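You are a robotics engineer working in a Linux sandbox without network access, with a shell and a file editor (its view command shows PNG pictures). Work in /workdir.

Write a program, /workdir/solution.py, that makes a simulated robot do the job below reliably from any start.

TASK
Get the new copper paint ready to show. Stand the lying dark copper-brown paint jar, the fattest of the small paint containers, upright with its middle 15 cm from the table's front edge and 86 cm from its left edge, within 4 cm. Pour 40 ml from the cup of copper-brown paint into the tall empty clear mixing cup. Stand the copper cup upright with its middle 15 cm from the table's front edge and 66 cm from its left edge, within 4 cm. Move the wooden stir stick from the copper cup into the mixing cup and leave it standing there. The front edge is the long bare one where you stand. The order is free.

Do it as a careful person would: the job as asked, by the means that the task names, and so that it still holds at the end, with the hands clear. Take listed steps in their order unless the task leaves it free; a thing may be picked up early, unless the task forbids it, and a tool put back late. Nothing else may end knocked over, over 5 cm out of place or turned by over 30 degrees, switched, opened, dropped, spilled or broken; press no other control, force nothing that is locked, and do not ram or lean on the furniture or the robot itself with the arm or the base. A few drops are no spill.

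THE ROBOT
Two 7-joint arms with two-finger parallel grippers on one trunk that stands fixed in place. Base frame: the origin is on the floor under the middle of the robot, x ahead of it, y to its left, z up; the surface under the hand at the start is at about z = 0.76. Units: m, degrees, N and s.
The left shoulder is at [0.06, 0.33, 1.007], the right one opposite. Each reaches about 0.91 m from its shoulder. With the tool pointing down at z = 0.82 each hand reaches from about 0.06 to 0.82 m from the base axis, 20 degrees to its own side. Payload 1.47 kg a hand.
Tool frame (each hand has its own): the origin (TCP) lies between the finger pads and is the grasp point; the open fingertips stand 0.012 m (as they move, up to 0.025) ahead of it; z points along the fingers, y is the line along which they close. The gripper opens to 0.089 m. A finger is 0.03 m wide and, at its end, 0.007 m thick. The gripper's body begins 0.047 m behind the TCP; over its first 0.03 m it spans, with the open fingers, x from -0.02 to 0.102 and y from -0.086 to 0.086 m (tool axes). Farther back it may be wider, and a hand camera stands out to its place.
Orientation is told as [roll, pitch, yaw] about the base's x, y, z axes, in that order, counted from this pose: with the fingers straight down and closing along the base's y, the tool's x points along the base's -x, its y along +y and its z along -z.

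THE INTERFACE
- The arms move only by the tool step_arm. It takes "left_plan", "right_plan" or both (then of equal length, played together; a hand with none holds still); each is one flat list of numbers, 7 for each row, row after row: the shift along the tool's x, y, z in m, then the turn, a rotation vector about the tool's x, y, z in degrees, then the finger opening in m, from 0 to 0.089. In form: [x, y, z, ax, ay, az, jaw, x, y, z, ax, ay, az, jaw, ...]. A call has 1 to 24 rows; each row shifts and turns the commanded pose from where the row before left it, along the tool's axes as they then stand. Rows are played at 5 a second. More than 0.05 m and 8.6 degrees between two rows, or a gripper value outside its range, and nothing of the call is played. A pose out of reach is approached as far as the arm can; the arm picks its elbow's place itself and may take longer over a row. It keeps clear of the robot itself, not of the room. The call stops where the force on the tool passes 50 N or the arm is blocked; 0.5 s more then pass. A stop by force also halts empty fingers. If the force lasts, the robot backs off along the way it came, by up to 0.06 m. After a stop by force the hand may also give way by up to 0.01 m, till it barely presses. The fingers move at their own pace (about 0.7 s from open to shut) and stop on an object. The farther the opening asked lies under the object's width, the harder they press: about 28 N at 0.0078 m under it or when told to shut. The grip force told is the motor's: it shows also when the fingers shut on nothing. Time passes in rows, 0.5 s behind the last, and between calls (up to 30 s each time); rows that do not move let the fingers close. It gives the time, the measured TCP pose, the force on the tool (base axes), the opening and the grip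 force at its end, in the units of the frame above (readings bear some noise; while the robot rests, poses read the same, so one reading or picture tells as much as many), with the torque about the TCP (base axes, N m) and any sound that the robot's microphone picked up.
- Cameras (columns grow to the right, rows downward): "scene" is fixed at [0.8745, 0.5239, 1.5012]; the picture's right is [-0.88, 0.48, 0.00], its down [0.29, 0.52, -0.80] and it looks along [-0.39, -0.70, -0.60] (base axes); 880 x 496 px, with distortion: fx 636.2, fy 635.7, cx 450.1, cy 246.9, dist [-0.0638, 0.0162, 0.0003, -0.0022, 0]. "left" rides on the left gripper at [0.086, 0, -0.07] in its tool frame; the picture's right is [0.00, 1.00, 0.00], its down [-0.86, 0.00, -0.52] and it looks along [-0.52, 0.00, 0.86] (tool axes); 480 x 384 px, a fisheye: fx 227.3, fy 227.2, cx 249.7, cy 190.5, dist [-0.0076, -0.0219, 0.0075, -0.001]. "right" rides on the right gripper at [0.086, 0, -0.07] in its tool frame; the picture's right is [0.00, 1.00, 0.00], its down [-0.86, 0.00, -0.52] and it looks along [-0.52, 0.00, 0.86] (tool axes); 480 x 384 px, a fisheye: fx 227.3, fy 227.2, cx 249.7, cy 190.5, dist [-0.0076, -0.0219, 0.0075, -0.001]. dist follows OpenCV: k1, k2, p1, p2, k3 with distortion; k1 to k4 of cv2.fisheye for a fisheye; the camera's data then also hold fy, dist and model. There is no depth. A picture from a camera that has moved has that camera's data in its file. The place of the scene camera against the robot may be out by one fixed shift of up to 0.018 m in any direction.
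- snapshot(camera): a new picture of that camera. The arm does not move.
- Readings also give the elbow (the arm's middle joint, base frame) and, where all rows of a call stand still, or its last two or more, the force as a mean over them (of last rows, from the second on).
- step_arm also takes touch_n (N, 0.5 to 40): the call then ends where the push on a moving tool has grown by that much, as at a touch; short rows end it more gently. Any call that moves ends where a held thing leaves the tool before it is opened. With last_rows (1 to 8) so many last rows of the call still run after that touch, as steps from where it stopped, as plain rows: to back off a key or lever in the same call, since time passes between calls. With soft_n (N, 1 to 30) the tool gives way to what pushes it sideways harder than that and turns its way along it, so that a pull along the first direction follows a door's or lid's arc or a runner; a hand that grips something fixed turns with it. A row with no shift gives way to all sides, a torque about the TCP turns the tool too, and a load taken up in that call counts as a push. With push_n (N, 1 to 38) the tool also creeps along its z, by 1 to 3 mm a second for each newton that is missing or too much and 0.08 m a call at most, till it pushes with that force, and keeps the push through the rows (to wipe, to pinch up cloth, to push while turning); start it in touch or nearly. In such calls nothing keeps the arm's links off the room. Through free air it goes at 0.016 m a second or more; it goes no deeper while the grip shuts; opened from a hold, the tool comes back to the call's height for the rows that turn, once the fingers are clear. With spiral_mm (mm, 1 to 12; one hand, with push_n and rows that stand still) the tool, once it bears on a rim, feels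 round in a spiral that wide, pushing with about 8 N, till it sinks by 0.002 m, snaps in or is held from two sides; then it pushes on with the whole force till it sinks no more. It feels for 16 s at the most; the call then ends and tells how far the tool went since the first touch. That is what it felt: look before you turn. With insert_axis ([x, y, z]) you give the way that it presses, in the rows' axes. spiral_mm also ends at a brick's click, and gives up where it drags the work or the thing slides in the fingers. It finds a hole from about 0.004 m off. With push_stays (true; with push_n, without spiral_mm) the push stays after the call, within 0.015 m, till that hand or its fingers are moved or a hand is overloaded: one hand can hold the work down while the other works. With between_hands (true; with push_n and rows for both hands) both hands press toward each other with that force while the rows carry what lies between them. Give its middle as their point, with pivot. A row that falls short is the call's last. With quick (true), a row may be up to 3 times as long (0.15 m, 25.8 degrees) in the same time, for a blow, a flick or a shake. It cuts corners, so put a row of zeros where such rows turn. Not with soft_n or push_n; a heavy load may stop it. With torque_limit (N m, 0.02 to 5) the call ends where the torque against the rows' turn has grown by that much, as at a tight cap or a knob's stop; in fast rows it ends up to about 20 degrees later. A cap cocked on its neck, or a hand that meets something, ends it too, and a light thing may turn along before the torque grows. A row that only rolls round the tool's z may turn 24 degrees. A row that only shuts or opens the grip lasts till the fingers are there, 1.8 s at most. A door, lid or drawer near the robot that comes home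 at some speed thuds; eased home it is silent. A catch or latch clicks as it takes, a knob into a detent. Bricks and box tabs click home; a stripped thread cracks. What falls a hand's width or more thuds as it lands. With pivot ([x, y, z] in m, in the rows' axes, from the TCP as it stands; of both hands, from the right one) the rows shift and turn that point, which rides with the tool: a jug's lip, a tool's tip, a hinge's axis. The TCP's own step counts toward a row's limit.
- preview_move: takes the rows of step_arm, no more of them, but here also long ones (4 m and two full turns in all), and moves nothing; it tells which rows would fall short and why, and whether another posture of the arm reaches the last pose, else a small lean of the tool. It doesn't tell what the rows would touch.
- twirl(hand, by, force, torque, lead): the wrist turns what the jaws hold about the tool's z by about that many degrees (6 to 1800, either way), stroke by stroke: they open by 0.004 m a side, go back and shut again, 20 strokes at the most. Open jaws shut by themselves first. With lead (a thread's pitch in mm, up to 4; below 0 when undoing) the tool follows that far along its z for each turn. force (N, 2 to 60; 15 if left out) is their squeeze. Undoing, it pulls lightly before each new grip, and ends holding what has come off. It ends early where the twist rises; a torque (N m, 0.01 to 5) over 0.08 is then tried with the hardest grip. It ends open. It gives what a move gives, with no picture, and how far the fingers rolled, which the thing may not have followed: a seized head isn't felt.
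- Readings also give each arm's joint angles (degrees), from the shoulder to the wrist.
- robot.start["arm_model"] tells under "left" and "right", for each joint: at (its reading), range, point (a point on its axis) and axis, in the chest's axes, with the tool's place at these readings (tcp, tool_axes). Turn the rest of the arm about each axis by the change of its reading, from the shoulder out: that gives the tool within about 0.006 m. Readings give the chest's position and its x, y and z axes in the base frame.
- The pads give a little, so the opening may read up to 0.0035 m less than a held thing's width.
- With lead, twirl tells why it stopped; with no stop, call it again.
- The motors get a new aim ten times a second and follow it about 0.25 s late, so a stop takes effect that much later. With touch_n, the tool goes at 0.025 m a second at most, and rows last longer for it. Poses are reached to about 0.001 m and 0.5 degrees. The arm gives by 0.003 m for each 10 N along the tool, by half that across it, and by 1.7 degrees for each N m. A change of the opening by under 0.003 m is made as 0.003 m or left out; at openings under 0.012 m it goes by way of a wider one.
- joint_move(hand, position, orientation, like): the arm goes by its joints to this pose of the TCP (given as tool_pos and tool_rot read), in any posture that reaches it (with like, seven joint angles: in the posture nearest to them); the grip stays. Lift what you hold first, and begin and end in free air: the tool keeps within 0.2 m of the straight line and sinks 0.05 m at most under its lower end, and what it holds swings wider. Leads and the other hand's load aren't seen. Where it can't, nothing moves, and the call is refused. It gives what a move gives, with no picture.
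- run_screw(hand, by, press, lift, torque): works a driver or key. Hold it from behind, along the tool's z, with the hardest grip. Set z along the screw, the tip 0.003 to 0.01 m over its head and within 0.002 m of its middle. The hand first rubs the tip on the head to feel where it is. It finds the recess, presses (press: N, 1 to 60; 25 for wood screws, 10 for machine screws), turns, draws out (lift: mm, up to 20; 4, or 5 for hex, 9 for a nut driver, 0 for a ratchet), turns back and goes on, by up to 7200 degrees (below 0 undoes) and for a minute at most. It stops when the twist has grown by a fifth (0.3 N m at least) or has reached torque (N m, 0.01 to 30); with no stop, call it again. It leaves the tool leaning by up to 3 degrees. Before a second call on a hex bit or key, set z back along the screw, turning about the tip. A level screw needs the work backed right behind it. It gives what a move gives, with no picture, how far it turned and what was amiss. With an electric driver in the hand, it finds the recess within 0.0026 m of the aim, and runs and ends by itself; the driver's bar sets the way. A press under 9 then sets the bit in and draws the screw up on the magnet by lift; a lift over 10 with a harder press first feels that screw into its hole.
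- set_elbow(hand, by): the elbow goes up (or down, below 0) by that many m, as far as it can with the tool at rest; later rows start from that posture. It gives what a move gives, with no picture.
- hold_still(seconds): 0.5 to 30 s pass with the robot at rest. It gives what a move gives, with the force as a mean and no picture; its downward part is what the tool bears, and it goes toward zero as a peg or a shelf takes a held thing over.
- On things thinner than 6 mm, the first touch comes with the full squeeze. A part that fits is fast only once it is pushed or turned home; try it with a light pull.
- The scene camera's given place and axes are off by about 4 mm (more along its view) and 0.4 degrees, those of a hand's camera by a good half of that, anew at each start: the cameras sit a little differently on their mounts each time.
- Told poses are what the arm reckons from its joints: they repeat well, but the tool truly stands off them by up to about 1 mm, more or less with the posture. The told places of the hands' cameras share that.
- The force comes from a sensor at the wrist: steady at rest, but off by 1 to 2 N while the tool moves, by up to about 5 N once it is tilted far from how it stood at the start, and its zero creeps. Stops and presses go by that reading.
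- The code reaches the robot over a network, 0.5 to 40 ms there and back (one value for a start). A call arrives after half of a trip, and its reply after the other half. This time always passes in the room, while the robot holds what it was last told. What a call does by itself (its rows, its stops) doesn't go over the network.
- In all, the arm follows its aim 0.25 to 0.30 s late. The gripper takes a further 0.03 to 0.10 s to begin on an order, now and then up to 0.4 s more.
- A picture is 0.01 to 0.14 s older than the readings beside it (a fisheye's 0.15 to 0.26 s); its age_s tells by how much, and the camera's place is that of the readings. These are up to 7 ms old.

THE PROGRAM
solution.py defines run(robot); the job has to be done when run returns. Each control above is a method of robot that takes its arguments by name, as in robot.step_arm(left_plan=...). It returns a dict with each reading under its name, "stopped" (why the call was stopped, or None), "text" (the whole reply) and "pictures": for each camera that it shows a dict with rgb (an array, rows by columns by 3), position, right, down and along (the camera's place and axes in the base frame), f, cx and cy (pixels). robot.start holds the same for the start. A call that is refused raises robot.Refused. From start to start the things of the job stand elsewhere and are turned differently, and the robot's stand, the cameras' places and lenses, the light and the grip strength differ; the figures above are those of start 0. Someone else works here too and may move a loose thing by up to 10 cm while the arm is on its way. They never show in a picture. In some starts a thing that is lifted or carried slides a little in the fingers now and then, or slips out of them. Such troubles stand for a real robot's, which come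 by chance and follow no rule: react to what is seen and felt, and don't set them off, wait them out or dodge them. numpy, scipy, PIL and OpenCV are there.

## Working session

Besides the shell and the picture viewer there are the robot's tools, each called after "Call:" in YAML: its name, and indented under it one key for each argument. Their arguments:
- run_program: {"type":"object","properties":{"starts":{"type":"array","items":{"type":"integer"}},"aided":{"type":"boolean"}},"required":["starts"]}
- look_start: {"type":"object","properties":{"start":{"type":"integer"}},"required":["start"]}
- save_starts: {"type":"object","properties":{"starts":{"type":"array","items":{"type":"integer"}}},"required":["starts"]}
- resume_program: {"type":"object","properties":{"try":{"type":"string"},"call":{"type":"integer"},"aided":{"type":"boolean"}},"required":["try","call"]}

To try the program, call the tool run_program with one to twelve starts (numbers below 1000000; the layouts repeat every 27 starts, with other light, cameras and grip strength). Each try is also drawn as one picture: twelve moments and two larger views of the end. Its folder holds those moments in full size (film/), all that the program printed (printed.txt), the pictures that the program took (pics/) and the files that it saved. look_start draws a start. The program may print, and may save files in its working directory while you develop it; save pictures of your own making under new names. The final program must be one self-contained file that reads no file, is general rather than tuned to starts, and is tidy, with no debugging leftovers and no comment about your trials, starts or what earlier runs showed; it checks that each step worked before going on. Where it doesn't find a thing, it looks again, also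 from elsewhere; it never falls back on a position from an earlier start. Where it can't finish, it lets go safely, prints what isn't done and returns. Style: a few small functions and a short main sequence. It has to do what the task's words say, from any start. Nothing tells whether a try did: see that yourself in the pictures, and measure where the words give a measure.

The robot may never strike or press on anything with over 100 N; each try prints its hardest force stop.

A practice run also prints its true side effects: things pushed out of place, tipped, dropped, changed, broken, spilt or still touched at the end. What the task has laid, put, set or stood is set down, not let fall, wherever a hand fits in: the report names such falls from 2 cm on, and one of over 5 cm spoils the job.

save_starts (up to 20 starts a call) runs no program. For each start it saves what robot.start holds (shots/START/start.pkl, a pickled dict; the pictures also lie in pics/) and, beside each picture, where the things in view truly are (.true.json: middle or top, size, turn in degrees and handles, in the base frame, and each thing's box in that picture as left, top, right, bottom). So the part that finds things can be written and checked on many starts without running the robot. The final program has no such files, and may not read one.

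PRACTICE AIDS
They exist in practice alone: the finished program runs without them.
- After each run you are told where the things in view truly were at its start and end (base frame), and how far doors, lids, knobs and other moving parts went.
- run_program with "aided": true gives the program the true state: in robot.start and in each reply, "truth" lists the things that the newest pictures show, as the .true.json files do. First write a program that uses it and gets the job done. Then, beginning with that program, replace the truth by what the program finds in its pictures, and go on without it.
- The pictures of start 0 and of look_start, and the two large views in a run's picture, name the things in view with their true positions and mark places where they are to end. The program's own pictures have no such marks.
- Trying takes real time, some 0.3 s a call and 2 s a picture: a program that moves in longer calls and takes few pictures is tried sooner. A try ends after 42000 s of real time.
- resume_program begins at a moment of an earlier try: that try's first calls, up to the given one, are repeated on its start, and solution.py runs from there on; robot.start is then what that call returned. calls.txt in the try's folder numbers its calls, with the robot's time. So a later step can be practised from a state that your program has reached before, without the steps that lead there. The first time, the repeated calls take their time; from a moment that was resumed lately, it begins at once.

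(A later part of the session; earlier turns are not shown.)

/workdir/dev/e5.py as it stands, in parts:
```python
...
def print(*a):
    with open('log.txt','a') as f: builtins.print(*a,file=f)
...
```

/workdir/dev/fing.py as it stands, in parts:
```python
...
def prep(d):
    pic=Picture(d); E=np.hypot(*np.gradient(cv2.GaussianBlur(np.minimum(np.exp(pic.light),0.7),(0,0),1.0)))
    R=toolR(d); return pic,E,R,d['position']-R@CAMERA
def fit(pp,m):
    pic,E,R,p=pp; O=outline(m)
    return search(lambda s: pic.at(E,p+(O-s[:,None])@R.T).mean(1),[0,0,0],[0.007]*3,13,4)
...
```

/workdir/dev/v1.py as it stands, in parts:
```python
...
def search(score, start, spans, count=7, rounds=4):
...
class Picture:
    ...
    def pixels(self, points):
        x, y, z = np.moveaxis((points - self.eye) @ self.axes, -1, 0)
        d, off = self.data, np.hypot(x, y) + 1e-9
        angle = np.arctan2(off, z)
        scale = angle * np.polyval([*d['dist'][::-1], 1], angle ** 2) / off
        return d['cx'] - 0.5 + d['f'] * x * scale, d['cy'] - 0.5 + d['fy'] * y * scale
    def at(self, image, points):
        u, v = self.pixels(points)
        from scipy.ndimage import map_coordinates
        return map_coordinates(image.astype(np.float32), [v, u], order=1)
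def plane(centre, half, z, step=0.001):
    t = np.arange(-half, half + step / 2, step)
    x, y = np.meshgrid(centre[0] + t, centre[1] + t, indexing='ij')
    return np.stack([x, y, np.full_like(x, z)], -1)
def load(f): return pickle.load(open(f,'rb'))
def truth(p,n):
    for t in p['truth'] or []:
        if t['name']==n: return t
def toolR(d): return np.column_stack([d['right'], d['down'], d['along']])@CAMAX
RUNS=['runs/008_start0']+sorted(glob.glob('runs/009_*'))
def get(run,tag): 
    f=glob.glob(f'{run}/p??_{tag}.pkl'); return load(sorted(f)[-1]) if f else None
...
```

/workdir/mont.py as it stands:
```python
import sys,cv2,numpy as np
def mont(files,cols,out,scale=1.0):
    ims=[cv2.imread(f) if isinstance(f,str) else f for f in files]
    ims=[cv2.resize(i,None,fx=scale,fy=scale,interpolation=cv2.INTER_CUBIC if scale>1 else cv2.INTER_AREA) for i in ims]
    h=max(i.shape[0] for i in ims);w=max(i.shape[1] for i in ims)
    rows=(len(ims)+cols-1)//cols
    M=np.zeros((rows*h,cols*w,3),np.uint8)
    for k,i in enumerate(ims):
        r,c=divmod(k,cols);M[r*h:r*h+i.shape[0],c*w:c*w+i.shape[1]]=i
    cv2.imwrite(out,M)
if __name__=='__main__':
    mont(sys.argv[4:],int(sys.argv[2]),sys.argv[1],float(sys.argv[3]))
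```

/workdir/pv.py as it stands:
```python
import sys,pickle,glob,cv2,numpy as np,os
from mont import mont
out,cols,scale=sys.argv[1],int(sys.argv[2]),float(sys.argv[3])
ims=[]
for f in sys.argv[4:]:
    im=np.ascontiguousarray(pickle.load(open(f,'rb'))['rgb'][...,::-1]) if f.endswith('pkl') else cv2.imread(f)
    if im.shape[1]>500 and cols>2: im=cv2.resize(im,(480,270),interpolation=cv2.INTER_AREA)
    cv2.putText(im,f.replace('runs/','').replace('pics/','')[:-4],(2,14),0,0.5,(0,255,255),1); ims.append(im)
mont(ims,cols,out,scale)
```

View /workdir/v/a.png

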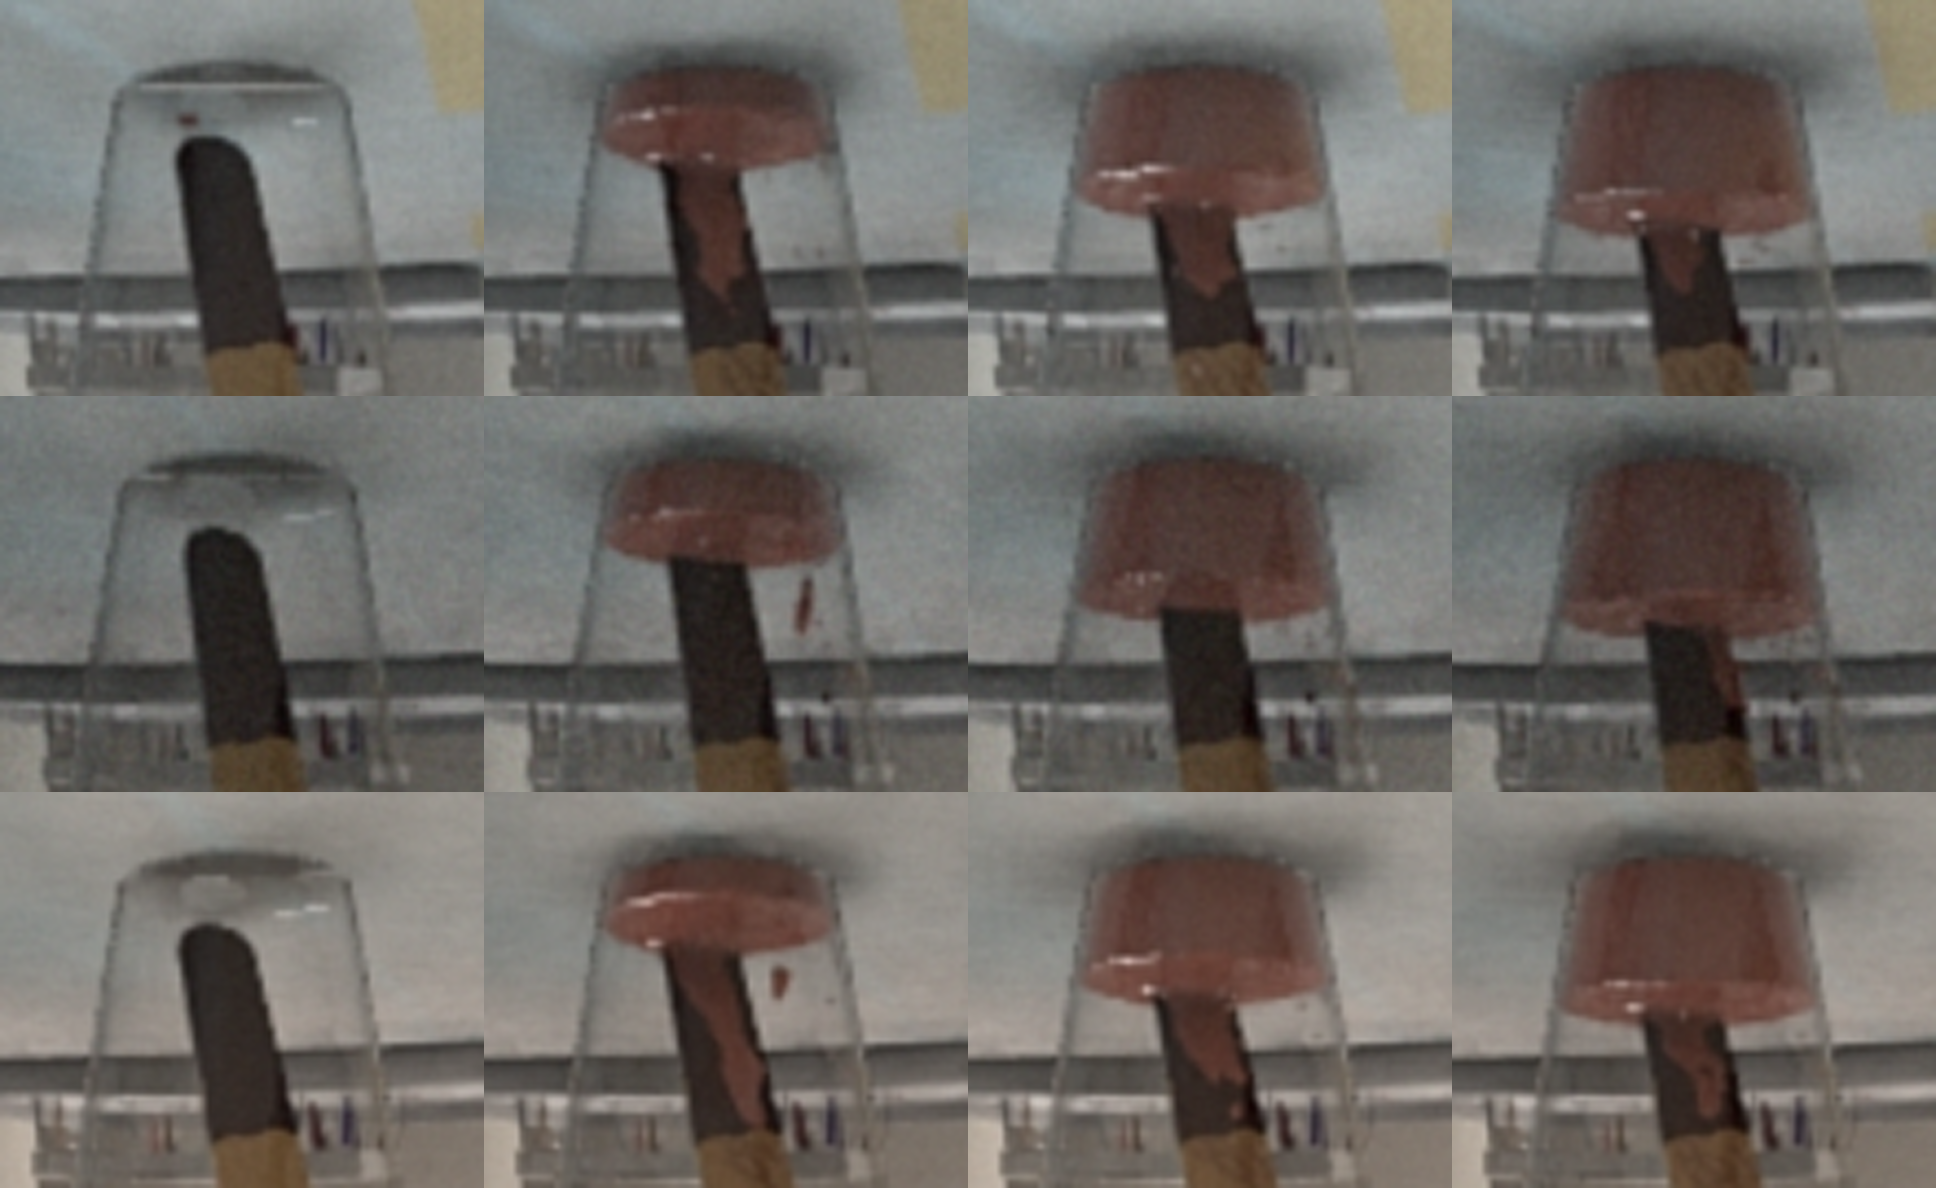

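```bash
cd /workdir
cat > t.py <<'EOF'
import sys; sys.path.insert(0,'dev')
from v1 import *
from fing import *
from mont import mont
m=[0.0447,0.0103,-0.0147,0.052,0.0145]
SH={(r,c):fit(prep(get(r,c+'_survey')),m)[0] for r in RUNS for c in('left','right')}
pickle.dump(SH,open('dev/SH.pkl','wb'))
def P(run,d,side): return Picture(d,toolR(d)@SH[run,side])
def circle(c,r,z,a): return np.stack([c[...,0:1]+r*np.cos(a),c[...,1:2]+r*np.sin(a),z+0*a+0*c[...,0:1]],-1)
ims=[]
for run in RUNS[1:]:
    d=get(run,'right_poured'); c=np.array(truth(d,'empty mixing cup')['centre']); pic=P(run,d,'right')
    F=np.clip(pic.red+0.5*np.minimum(pic.blue,0),0,0.25)
    h=np.arctan2(*(c-pic.eye)[1::-1])
    zs=np.arange(0.755,0.81,0.0002)
    rr=lambda z:0.0215+0.15*(z-0.762)
    far=np.array([np.median(pic.at(F,circle(c,rr(z),z,h+np.radians(np.r_[-50:-28:2,30:52:2])))) for z in zs])
    near=np.array([np.median(pic.at(F,circle(c,rr(z),z,h+np.pi+np.radians(np.r_[-30:31:3])))) for z in zs])
    top=zs[np.where(far>0.125)[0][-1]]; bot=zs[np.where(near>0.125)[0][0]]
    out=[]
    for tag in ('left_pouring','right_survey'):
        d2=get(run,tag); p2=P(run,d2,tag.split('_')[0]); F2=np.clip(p2.red+0.5*np.minimum(p2.blue,0),0,0.4); F2=-np.exp(p2.light) if 0 else F2
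        a=np.linspace(0,2*np.pi,60,endpoint=False)
        b,s=search(lambda q:(p2.at(F2,circle(q,q[:,2:]-0.0007,top,a))-p2.at(F2,circle(q,q[:,2:]+0.0007,top,a))).mean(1),[c[0],c[1],0.025],[0.006,0.006,0.005],13)
        out.append(((b-[c[0],c[1],0])*1e3).round(1))
        im=cv2.resize(d2['rgb'][...,::-1],None,fx=4,fy=4,interpolation=cv2.INTER_CUBIC); u,v=p2.pixels(circle(b,b[2],top,a))
        for x,y in zip(u,v): cv2.circle(im,(int((x+.5)*4),int((y+.5)*4)),1,(0,255,0),-1)
        x,y=int(u.mean()*4),int(v.mean()*4); ims.append(im[max(0,y-220):y+220,max(0,x-180):x+180])
    print(run,'top',top.round(4),'bot',bot.round(4),out)
mont(ims[:10],5,'v/a.png')
EOF
python t.py
```

```text
runs/009_start1 top 0.7906 bot 0.7642 [array([ 0.9,  0.2, 26.4]), array([ 0.9,  4.9, 20.6])]
runs/009_start10 top 0.788 bot 0.7638 [array([-0.5,  0.5, 25.9]), array([ 0.4,  1.5, 25.9])]
runs/009_start2 top 0.7876 bot 0.764 [array([ 0.5,  0.1, 25.7]), array([-0.1, -2.7, 25.9])]
runs/009_start22 top 0.7906 bot 0.7644 [array([ 1.2,  0.4, 26.4]), array([-1.1, -5. , 27.9])]
runs/009_start25 top 0.7924 bot 0.7646 [array([ 0.1,  0.8, 26.3]), array([ 1.2, -1.6, 26.8])]
runs/009_start3 top 0.7882 bot 0.7642 [array([ 1.6,  1.8, 26.1]), array([ 1.5, -2.6, 26.4])]
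runs/009_start4 top 0.7928 bot 0.7634 [array([ 1.7, -0.1, 26.3]), array([-0.9,  4.9, 20.2])]
runs/009_start5 top 0.793 bot 0.7642 [array([ 0. ,  2. , 26.4]), array([ 1.5,  1.9, 26.2])]
runs/009_start6 top 0.7918 bot 0.7628 [array([ 1. ,  1.8, 26.1]), array([ 1. ,  0.9, 26.7])]
runs/009_start7 top 0.7906 bot 0.7626 [array([ 0.3,  0.6, 26.2]), array([-0.1, -0.8, 26.7])]
runs/009_start8 top 0.7888 bot 0.7644 [array([ 0.8,  0.5, 25.8]), array([-3.5,  7.2, 19. ])]
runs/009_start9 top 0.7906 bot 0.7648 [array([ 0.1,  1.1, 25.9]), array([-1.1,  6.3, 22.2])]
```

View /workdir/v/a.png

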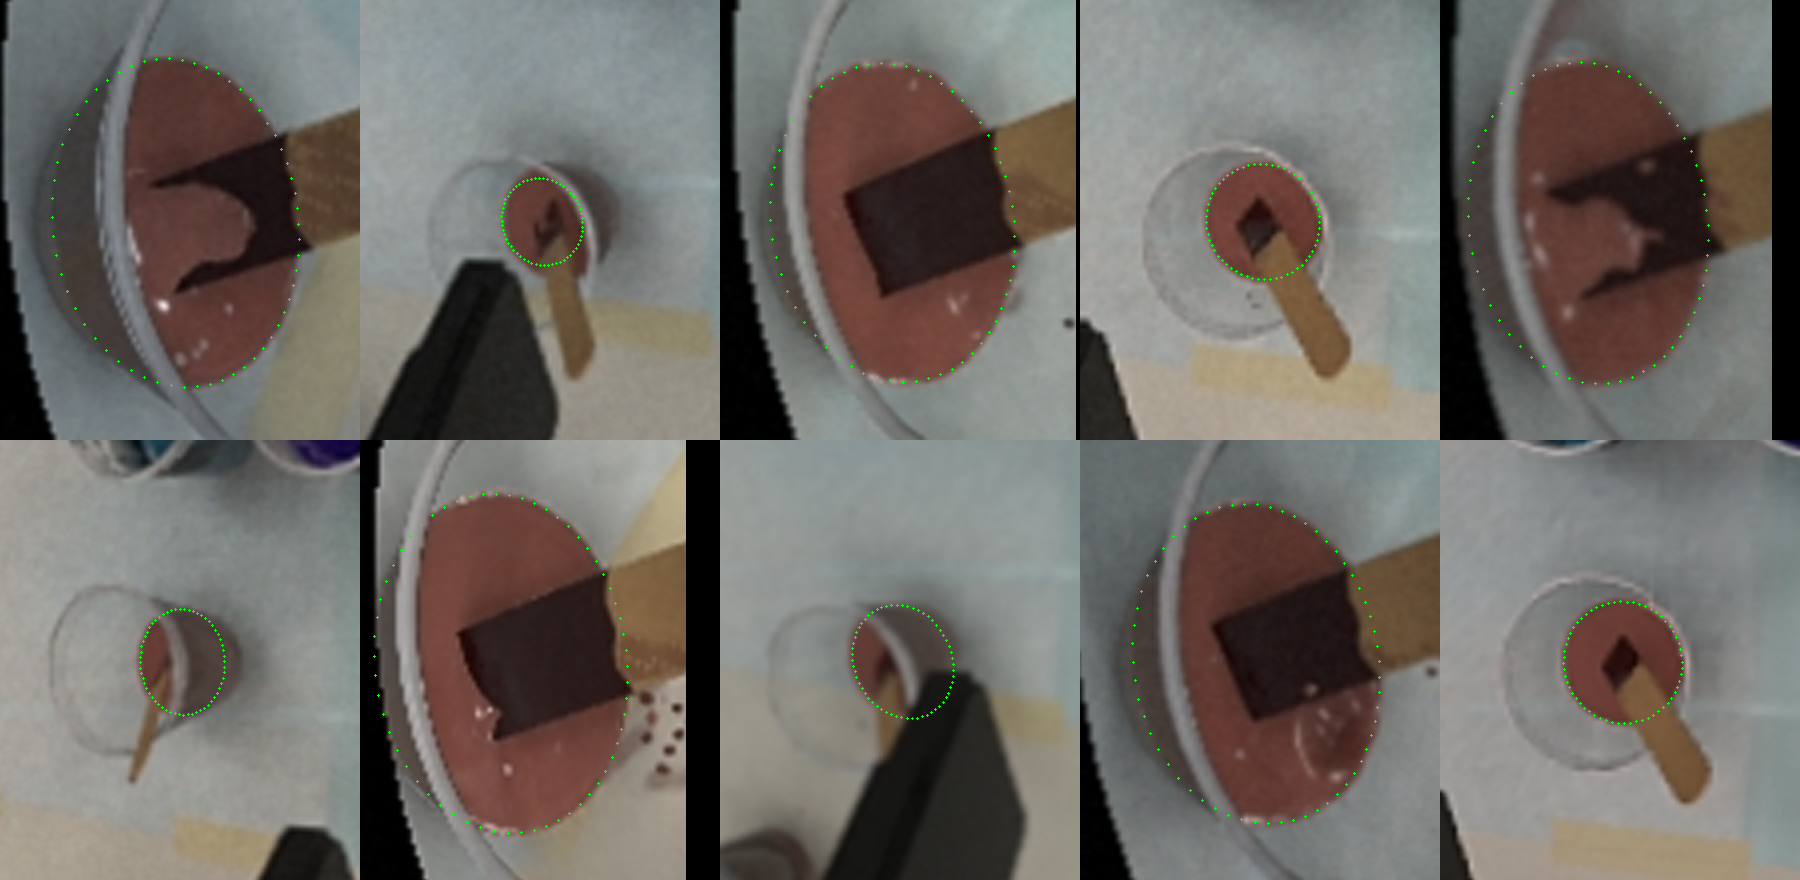

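```bash
cd /workdir; cat >> dev/v1.py <<'EOF'
import os
SH=pickle.load(open('/workdir/dev/SH.pkl','rb'))
def PIC(run,d,side): return Picture(d,toolR(d)@SH[run,side])
def circle(c,r,z,a): return np.stack([c[...,0:1]+r*np.cos(a),c[...,1:2]+r*np.sin(a),z+0*a+0*c[...,0:1]],-1)
EOF
cat > t.py <<'EOF'
import sys; sys.path.insert(0,'dev')
from v1 import *
from mont import mont
def held(t,r0=22.8,H=87,sl=0.125):
    z=np.arange(0.1,H,0.2)[:,None]; r=r0+sl*z; x=np.arange(-40,40,0.1)[None]
    w=2*np.sqrt(np.maximum(r*r-x*x,0)); a=np.radians(t); R=r0+sl*H
    return (w*((z-H)*np.cos(a)-(x-R)*np.sin(a)<0)).sum()*0.02/1000
print({t:round(held(t),1) for t in range(45,100,3)})
vol=lambda h:np.pi/3*h*(22.8**2+22.8*(22.8+.125*h)+(22.8+.125*h)**2)/1000
ims=[]
for run in RUNS[1:]:
  o=[]; first=True
  for f in sorted(glob.glob(run+'/p??_right_t??.pkl'))+glob.glob(run+'/p??_right_poured.pkl'):
    d=load(f); c=np.array(truth(d,'empty mixing cup')['centre']); pic=PIC(run,d,'right')
    F=np.clip(pic.red+0.5*np.minimum(pic.blue,0),0,0.25)
    h=np.arctan2(*(c-pic.eye)[1::-1])
    zs=np.arange(0.755,0.81,0.0002)[:,None]; rr=0.0228+0.125*(zs-0.763)
    far=np.median(pic.at(F,circle(c,rr,zs,h+np.radians(np.r_[-50:-28:2,30:52:2]))),1)
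    near=np.median(pic.at(F,circle(c,rr,zs,h+np.pi+np.radians(np.r_[-30:31:3]))),1)
    if far.max()>0.11 and near.max()>0.11:
        top=zs[np.where(far>0.11)[0][-1],0]; bot=zs[np.where(near>0.11)[0][0],0]; o.append(f'{f[-6:-4]}: {(top-bot)*1e3:.1f}({(top-.764)*1e3:.1f}) {vol((top-bot)*1e3):.1f}ml')
        if first: 
            ims+=[cv2.resize(x['rgb'][175:225,210:290,::-1],None,fx=4,fy=4,interpolation=cv2.INTER_CUBIC) for x in (prev,d)]; first=False
    prev=d
  print(run[-7:],' | '.join(o))
mont(ims,6,'v/a.png')
EOF
python t.py
```

```text
{45: np.float64(120.2), 48: np.float64(111.1), 51: np.float64(101.3), 54: np.float64(90.7), 57: np.float64(79.0), 60: np.float64(66.5), 63: np.float64(54.3), 66: np.float64(42.7), 69: np.float64(32.0), 72: np.float64(22.3), 75: np.float64(13.8), 78: np.float64(6.8), 81: np.float64(1.6), 84: np.float64(0.0), 87: np.float64(0.0), 90: np.float64(0.0), 93: np.float64(0.0), 96: np.float64(0.0), 99: np.float64(0.0)}
_start1 63: 1.8(3.2) 3.0ml | 66: 8.8(9.8) 15.1ml | 69: 14.8(15.8) 26.2ml | 72: 20.0(21.0) 36.4ml | 75: 25.0(25.8) 46.7ml | ed: 26.2(26.6) 49.2ml
start10 60: -3.6(-1.0) -5.8ml | 63: 6.8(7.0) 11.5ml | 66: 11.8(12.2) 20.5ml | 69: 17.4(17.8) 31.2ml | 72: 22.8(23.2) 42.1ml | ed: 24.0(24.0) 44.6ml
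_start2 63: 2.6(3.0) 4.3ml | 66: 9.0(9.6) 15.4ml | 69: 12.0(12.8) 20.9ml | 72: 17.0(17.6) 30.4ml | 75: 21.6(22.4) 39.6ml | ed: 23.6(23.6) 43.7ml
start22 63: 3.2(4.4) 5.3ml | 66: 9.6(10.6) 16.5ml | 69: 15.0(16.2) 26.6ml | 72: 20.0(21.2) 36.4ml | 75: 24.2(25.4) 45.0ml | ed: 26.0(26.6) 48.8ml
start25 60: 5.0(6.2) 8.4ml | 63: 10.0(11.0) 17.2ml | 66: 16.0(17.0) 28.5ml | 69: 21.0(22.2) 38.4ml | 72: 26.0(27.2) 48.8ml | ed: 27.8(28.6) 52.7ml
_start3 63: -10.8(-3.4) -16.6ml | 66: 2.4(4.4) 4.0ml | 69: 7.6(8.6) 12.9ml | 72: 13.4(14.2) 23.5ml | 75: 18.0(18.8) 32.4ml | 78: 21.8(22.8) 40.0ml | ed: 23.8(24.2) 44.2ml
_start4 60: 5.4(5.4) 9.1ml | 63: 11.0(11.2) 19.1ml | 66: 17.2(17.4) 30.8ml | 69: 24.2(24.0) 45.0ml | 72: 27.6(27.6) 52.2ml | ed: 29.2(28.8) 55.7ml
_start5 60: 5.8(6.4) 9.8ml | 63: 12.2(13.0) 21.3ml | 66: 18.4(19.2) 33.2ml | 69: 23.6(24.2) 43.7ml | 72: 27.2(28.0) 51.4ml | ed: 28.8(29.2) 54.9ml
_start6 60: -5.2(-0.6) -8.3ml | 63: 7.0(6.8) 11.9ml | 66: 12.6(12.0) 22.0ml | 69: 17.8(17.6) 32.0ml | 72: 22.6(22.2) 41.7ml | 75: 27.0(26.8) 50.9ml | ed: 29.0(28.0) 55.3ml
_start7 60: -2.0(2.4) -3.2ml | 63: 9.6(9.0) 16.5ml | 66: 14.6(14.0) 25.8ml | 69: 21.2(20.4) 38.8ml | 72: 26.0(25.4) 48.8ml | ed: 28.2(26.8) 53.5ml
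_start8 63: 3.0(4.2) 5.0ml | 66: 8.2(9.4) 14.0ml | 69: 12.8(14.2) 22.4ml | 72: 18.4(19.6) 33.2ml | 75: 22.6(23.8) 41.7ml | ed: 24.4(25.0) 45.4ml
_start9 66: 1.6(5.8) 2.6ml | 69: 10.0(11.2) 17.2ml | 72: 15.4(16.8) 27.3ml | 75: 19.8(21.2) 36.0ml | 78: 24.6(25.8) 45.8ml | ed: 25.6(26.6) 48.0ml
```

View /workdir/v/a.png

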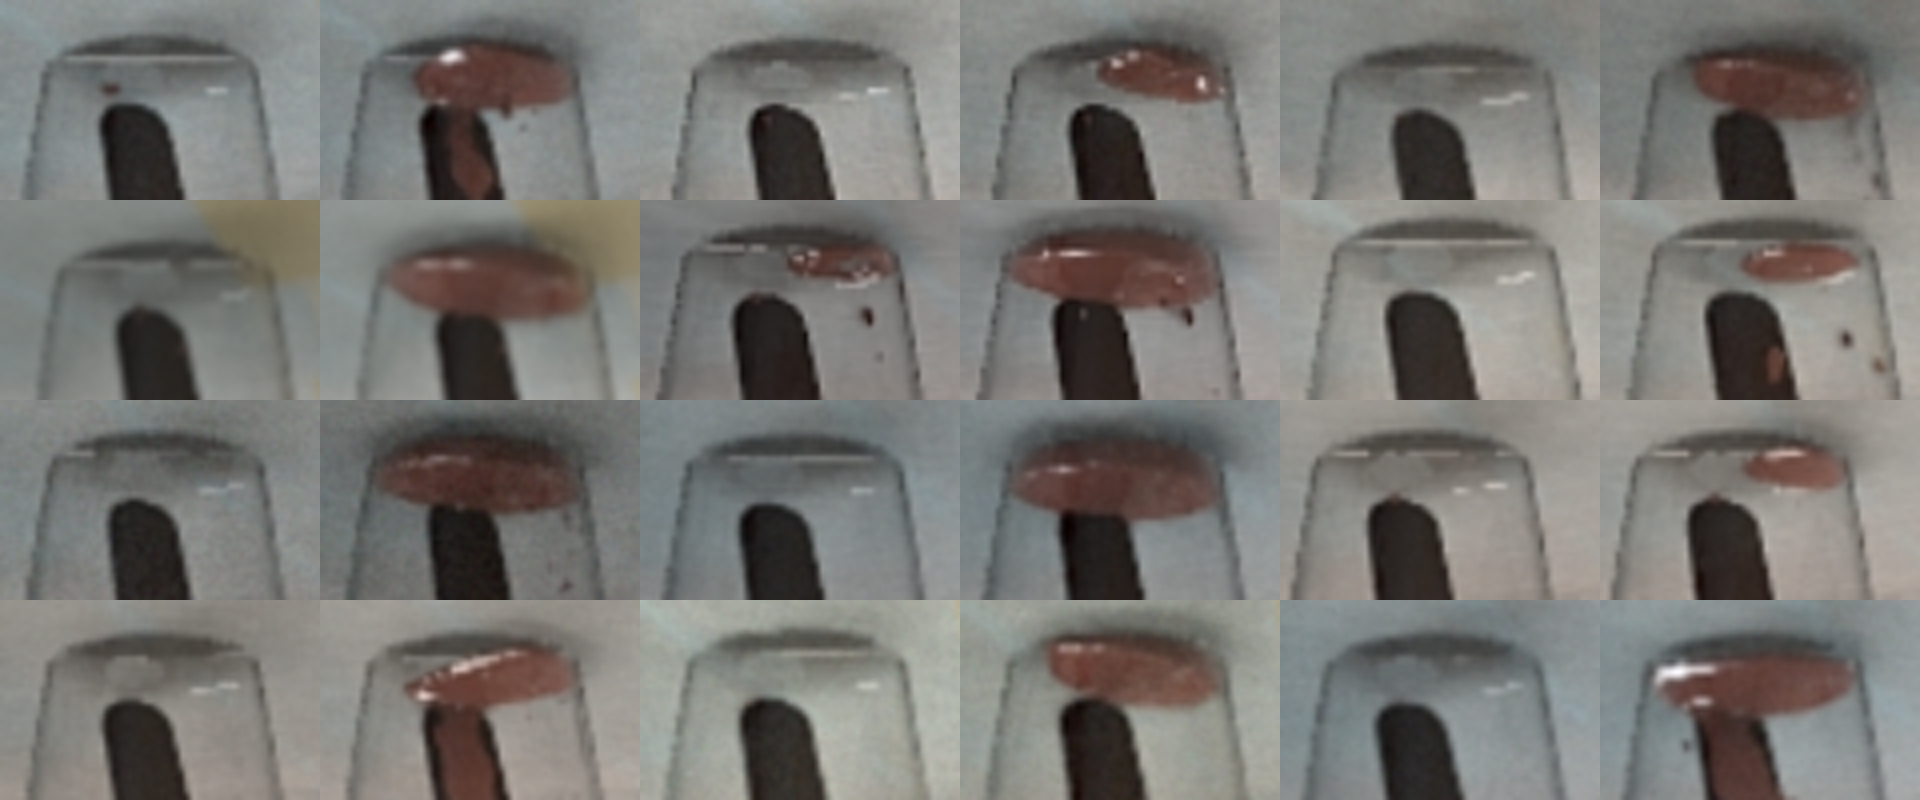

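```bash
cd /workdir
python pv.py v/a.png 5 0.8 runs/009_*/p00*.pkl runs/008_*/p00*.pkl
```

```text
(no output)
```

View /workdir/v/a.png

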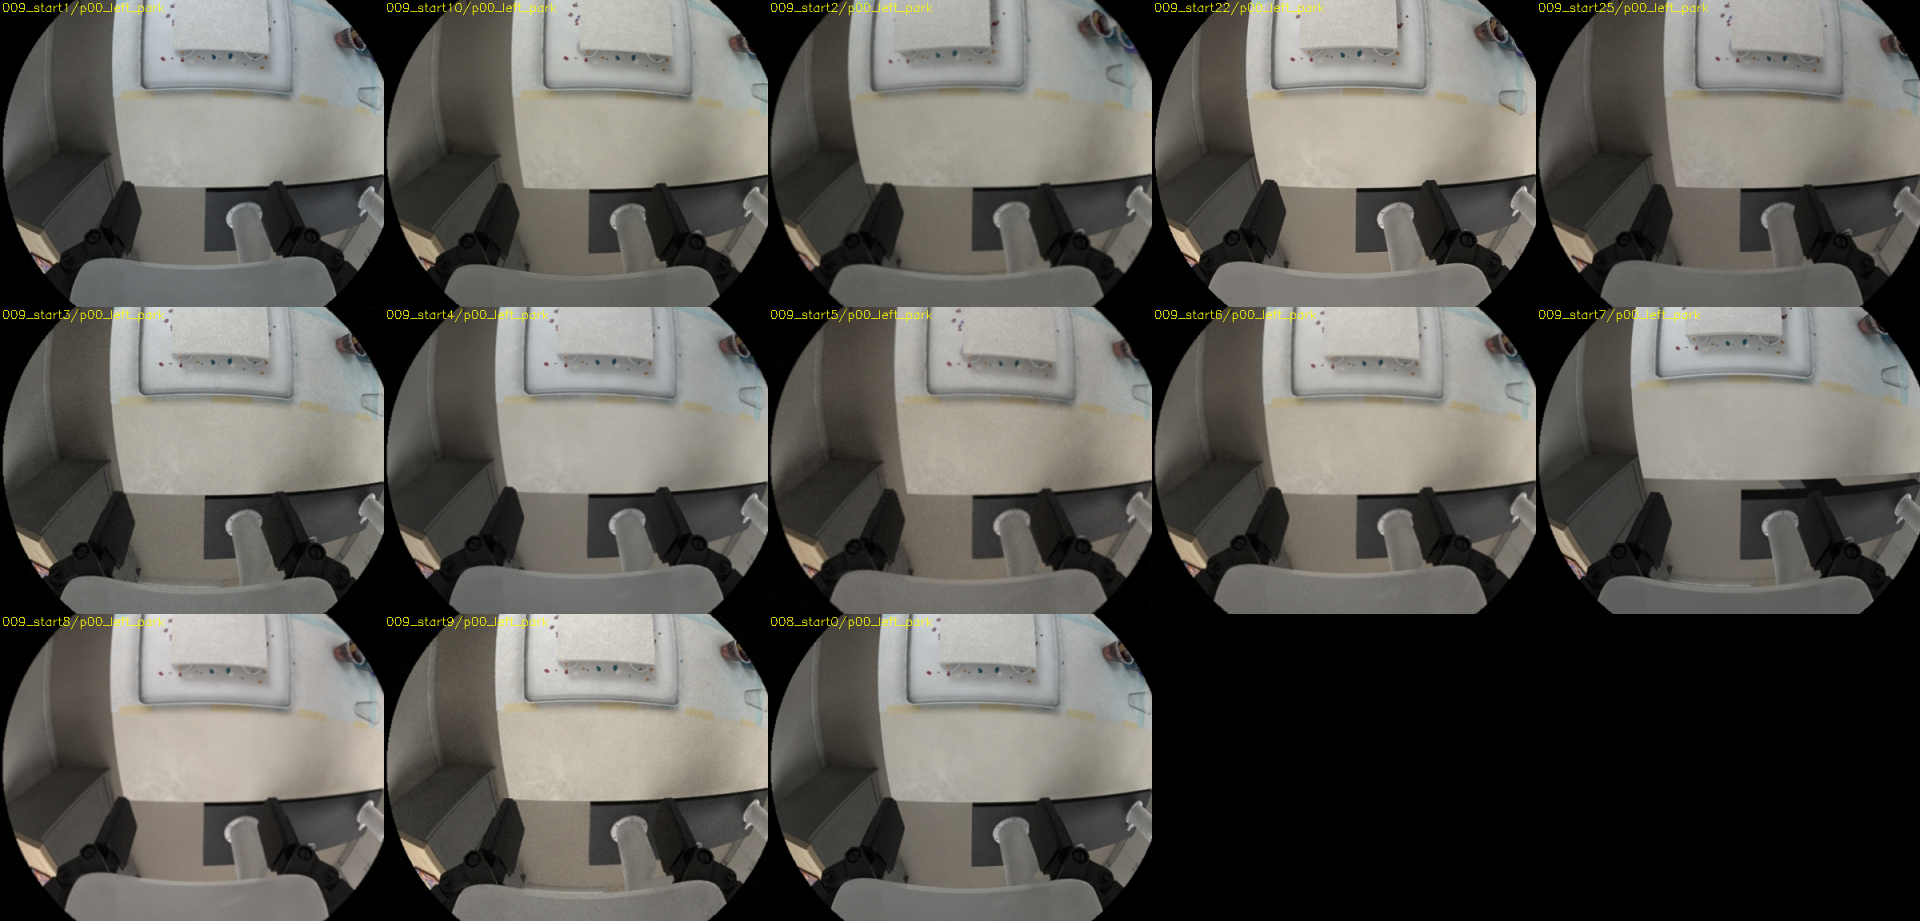

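```bash
cd /workdir; cat > t.py <<'EOF'
import sys; sys.path.insert(0,'dev')
from v1 import *
from mont import mont
ims=[]
for run in ['runs/009_start1','runs/009_start22','runs/009_start4']:
    for tag,z in [('right_survey',.787),('right_jar',.787),('right_jarpre',.787),('right_jarat',.787),('right_jarset',.86)]:
        d=get(run,tag); pic=PIC(run,d,'right'); c=truth(d,'copper paint jar')['centre']
        P=plane(c,0.075,z,0.0004)[::-1,::-1]
        im=np.dstack([pic.at(d['rgb'][...,k],P) for k in (2,1,0)]).astype(np.uint8); n=im.shape[0]//2
        for a in (-1,1):
            for b in (-1,0,1): cv2.circle(im,(n+a*63,n+b*122),1,(0,255,0),-1)
        ims.append(im)
mont(ims,5,'v/a.png')
EOF
python t.py
```

```text
(no output)
```

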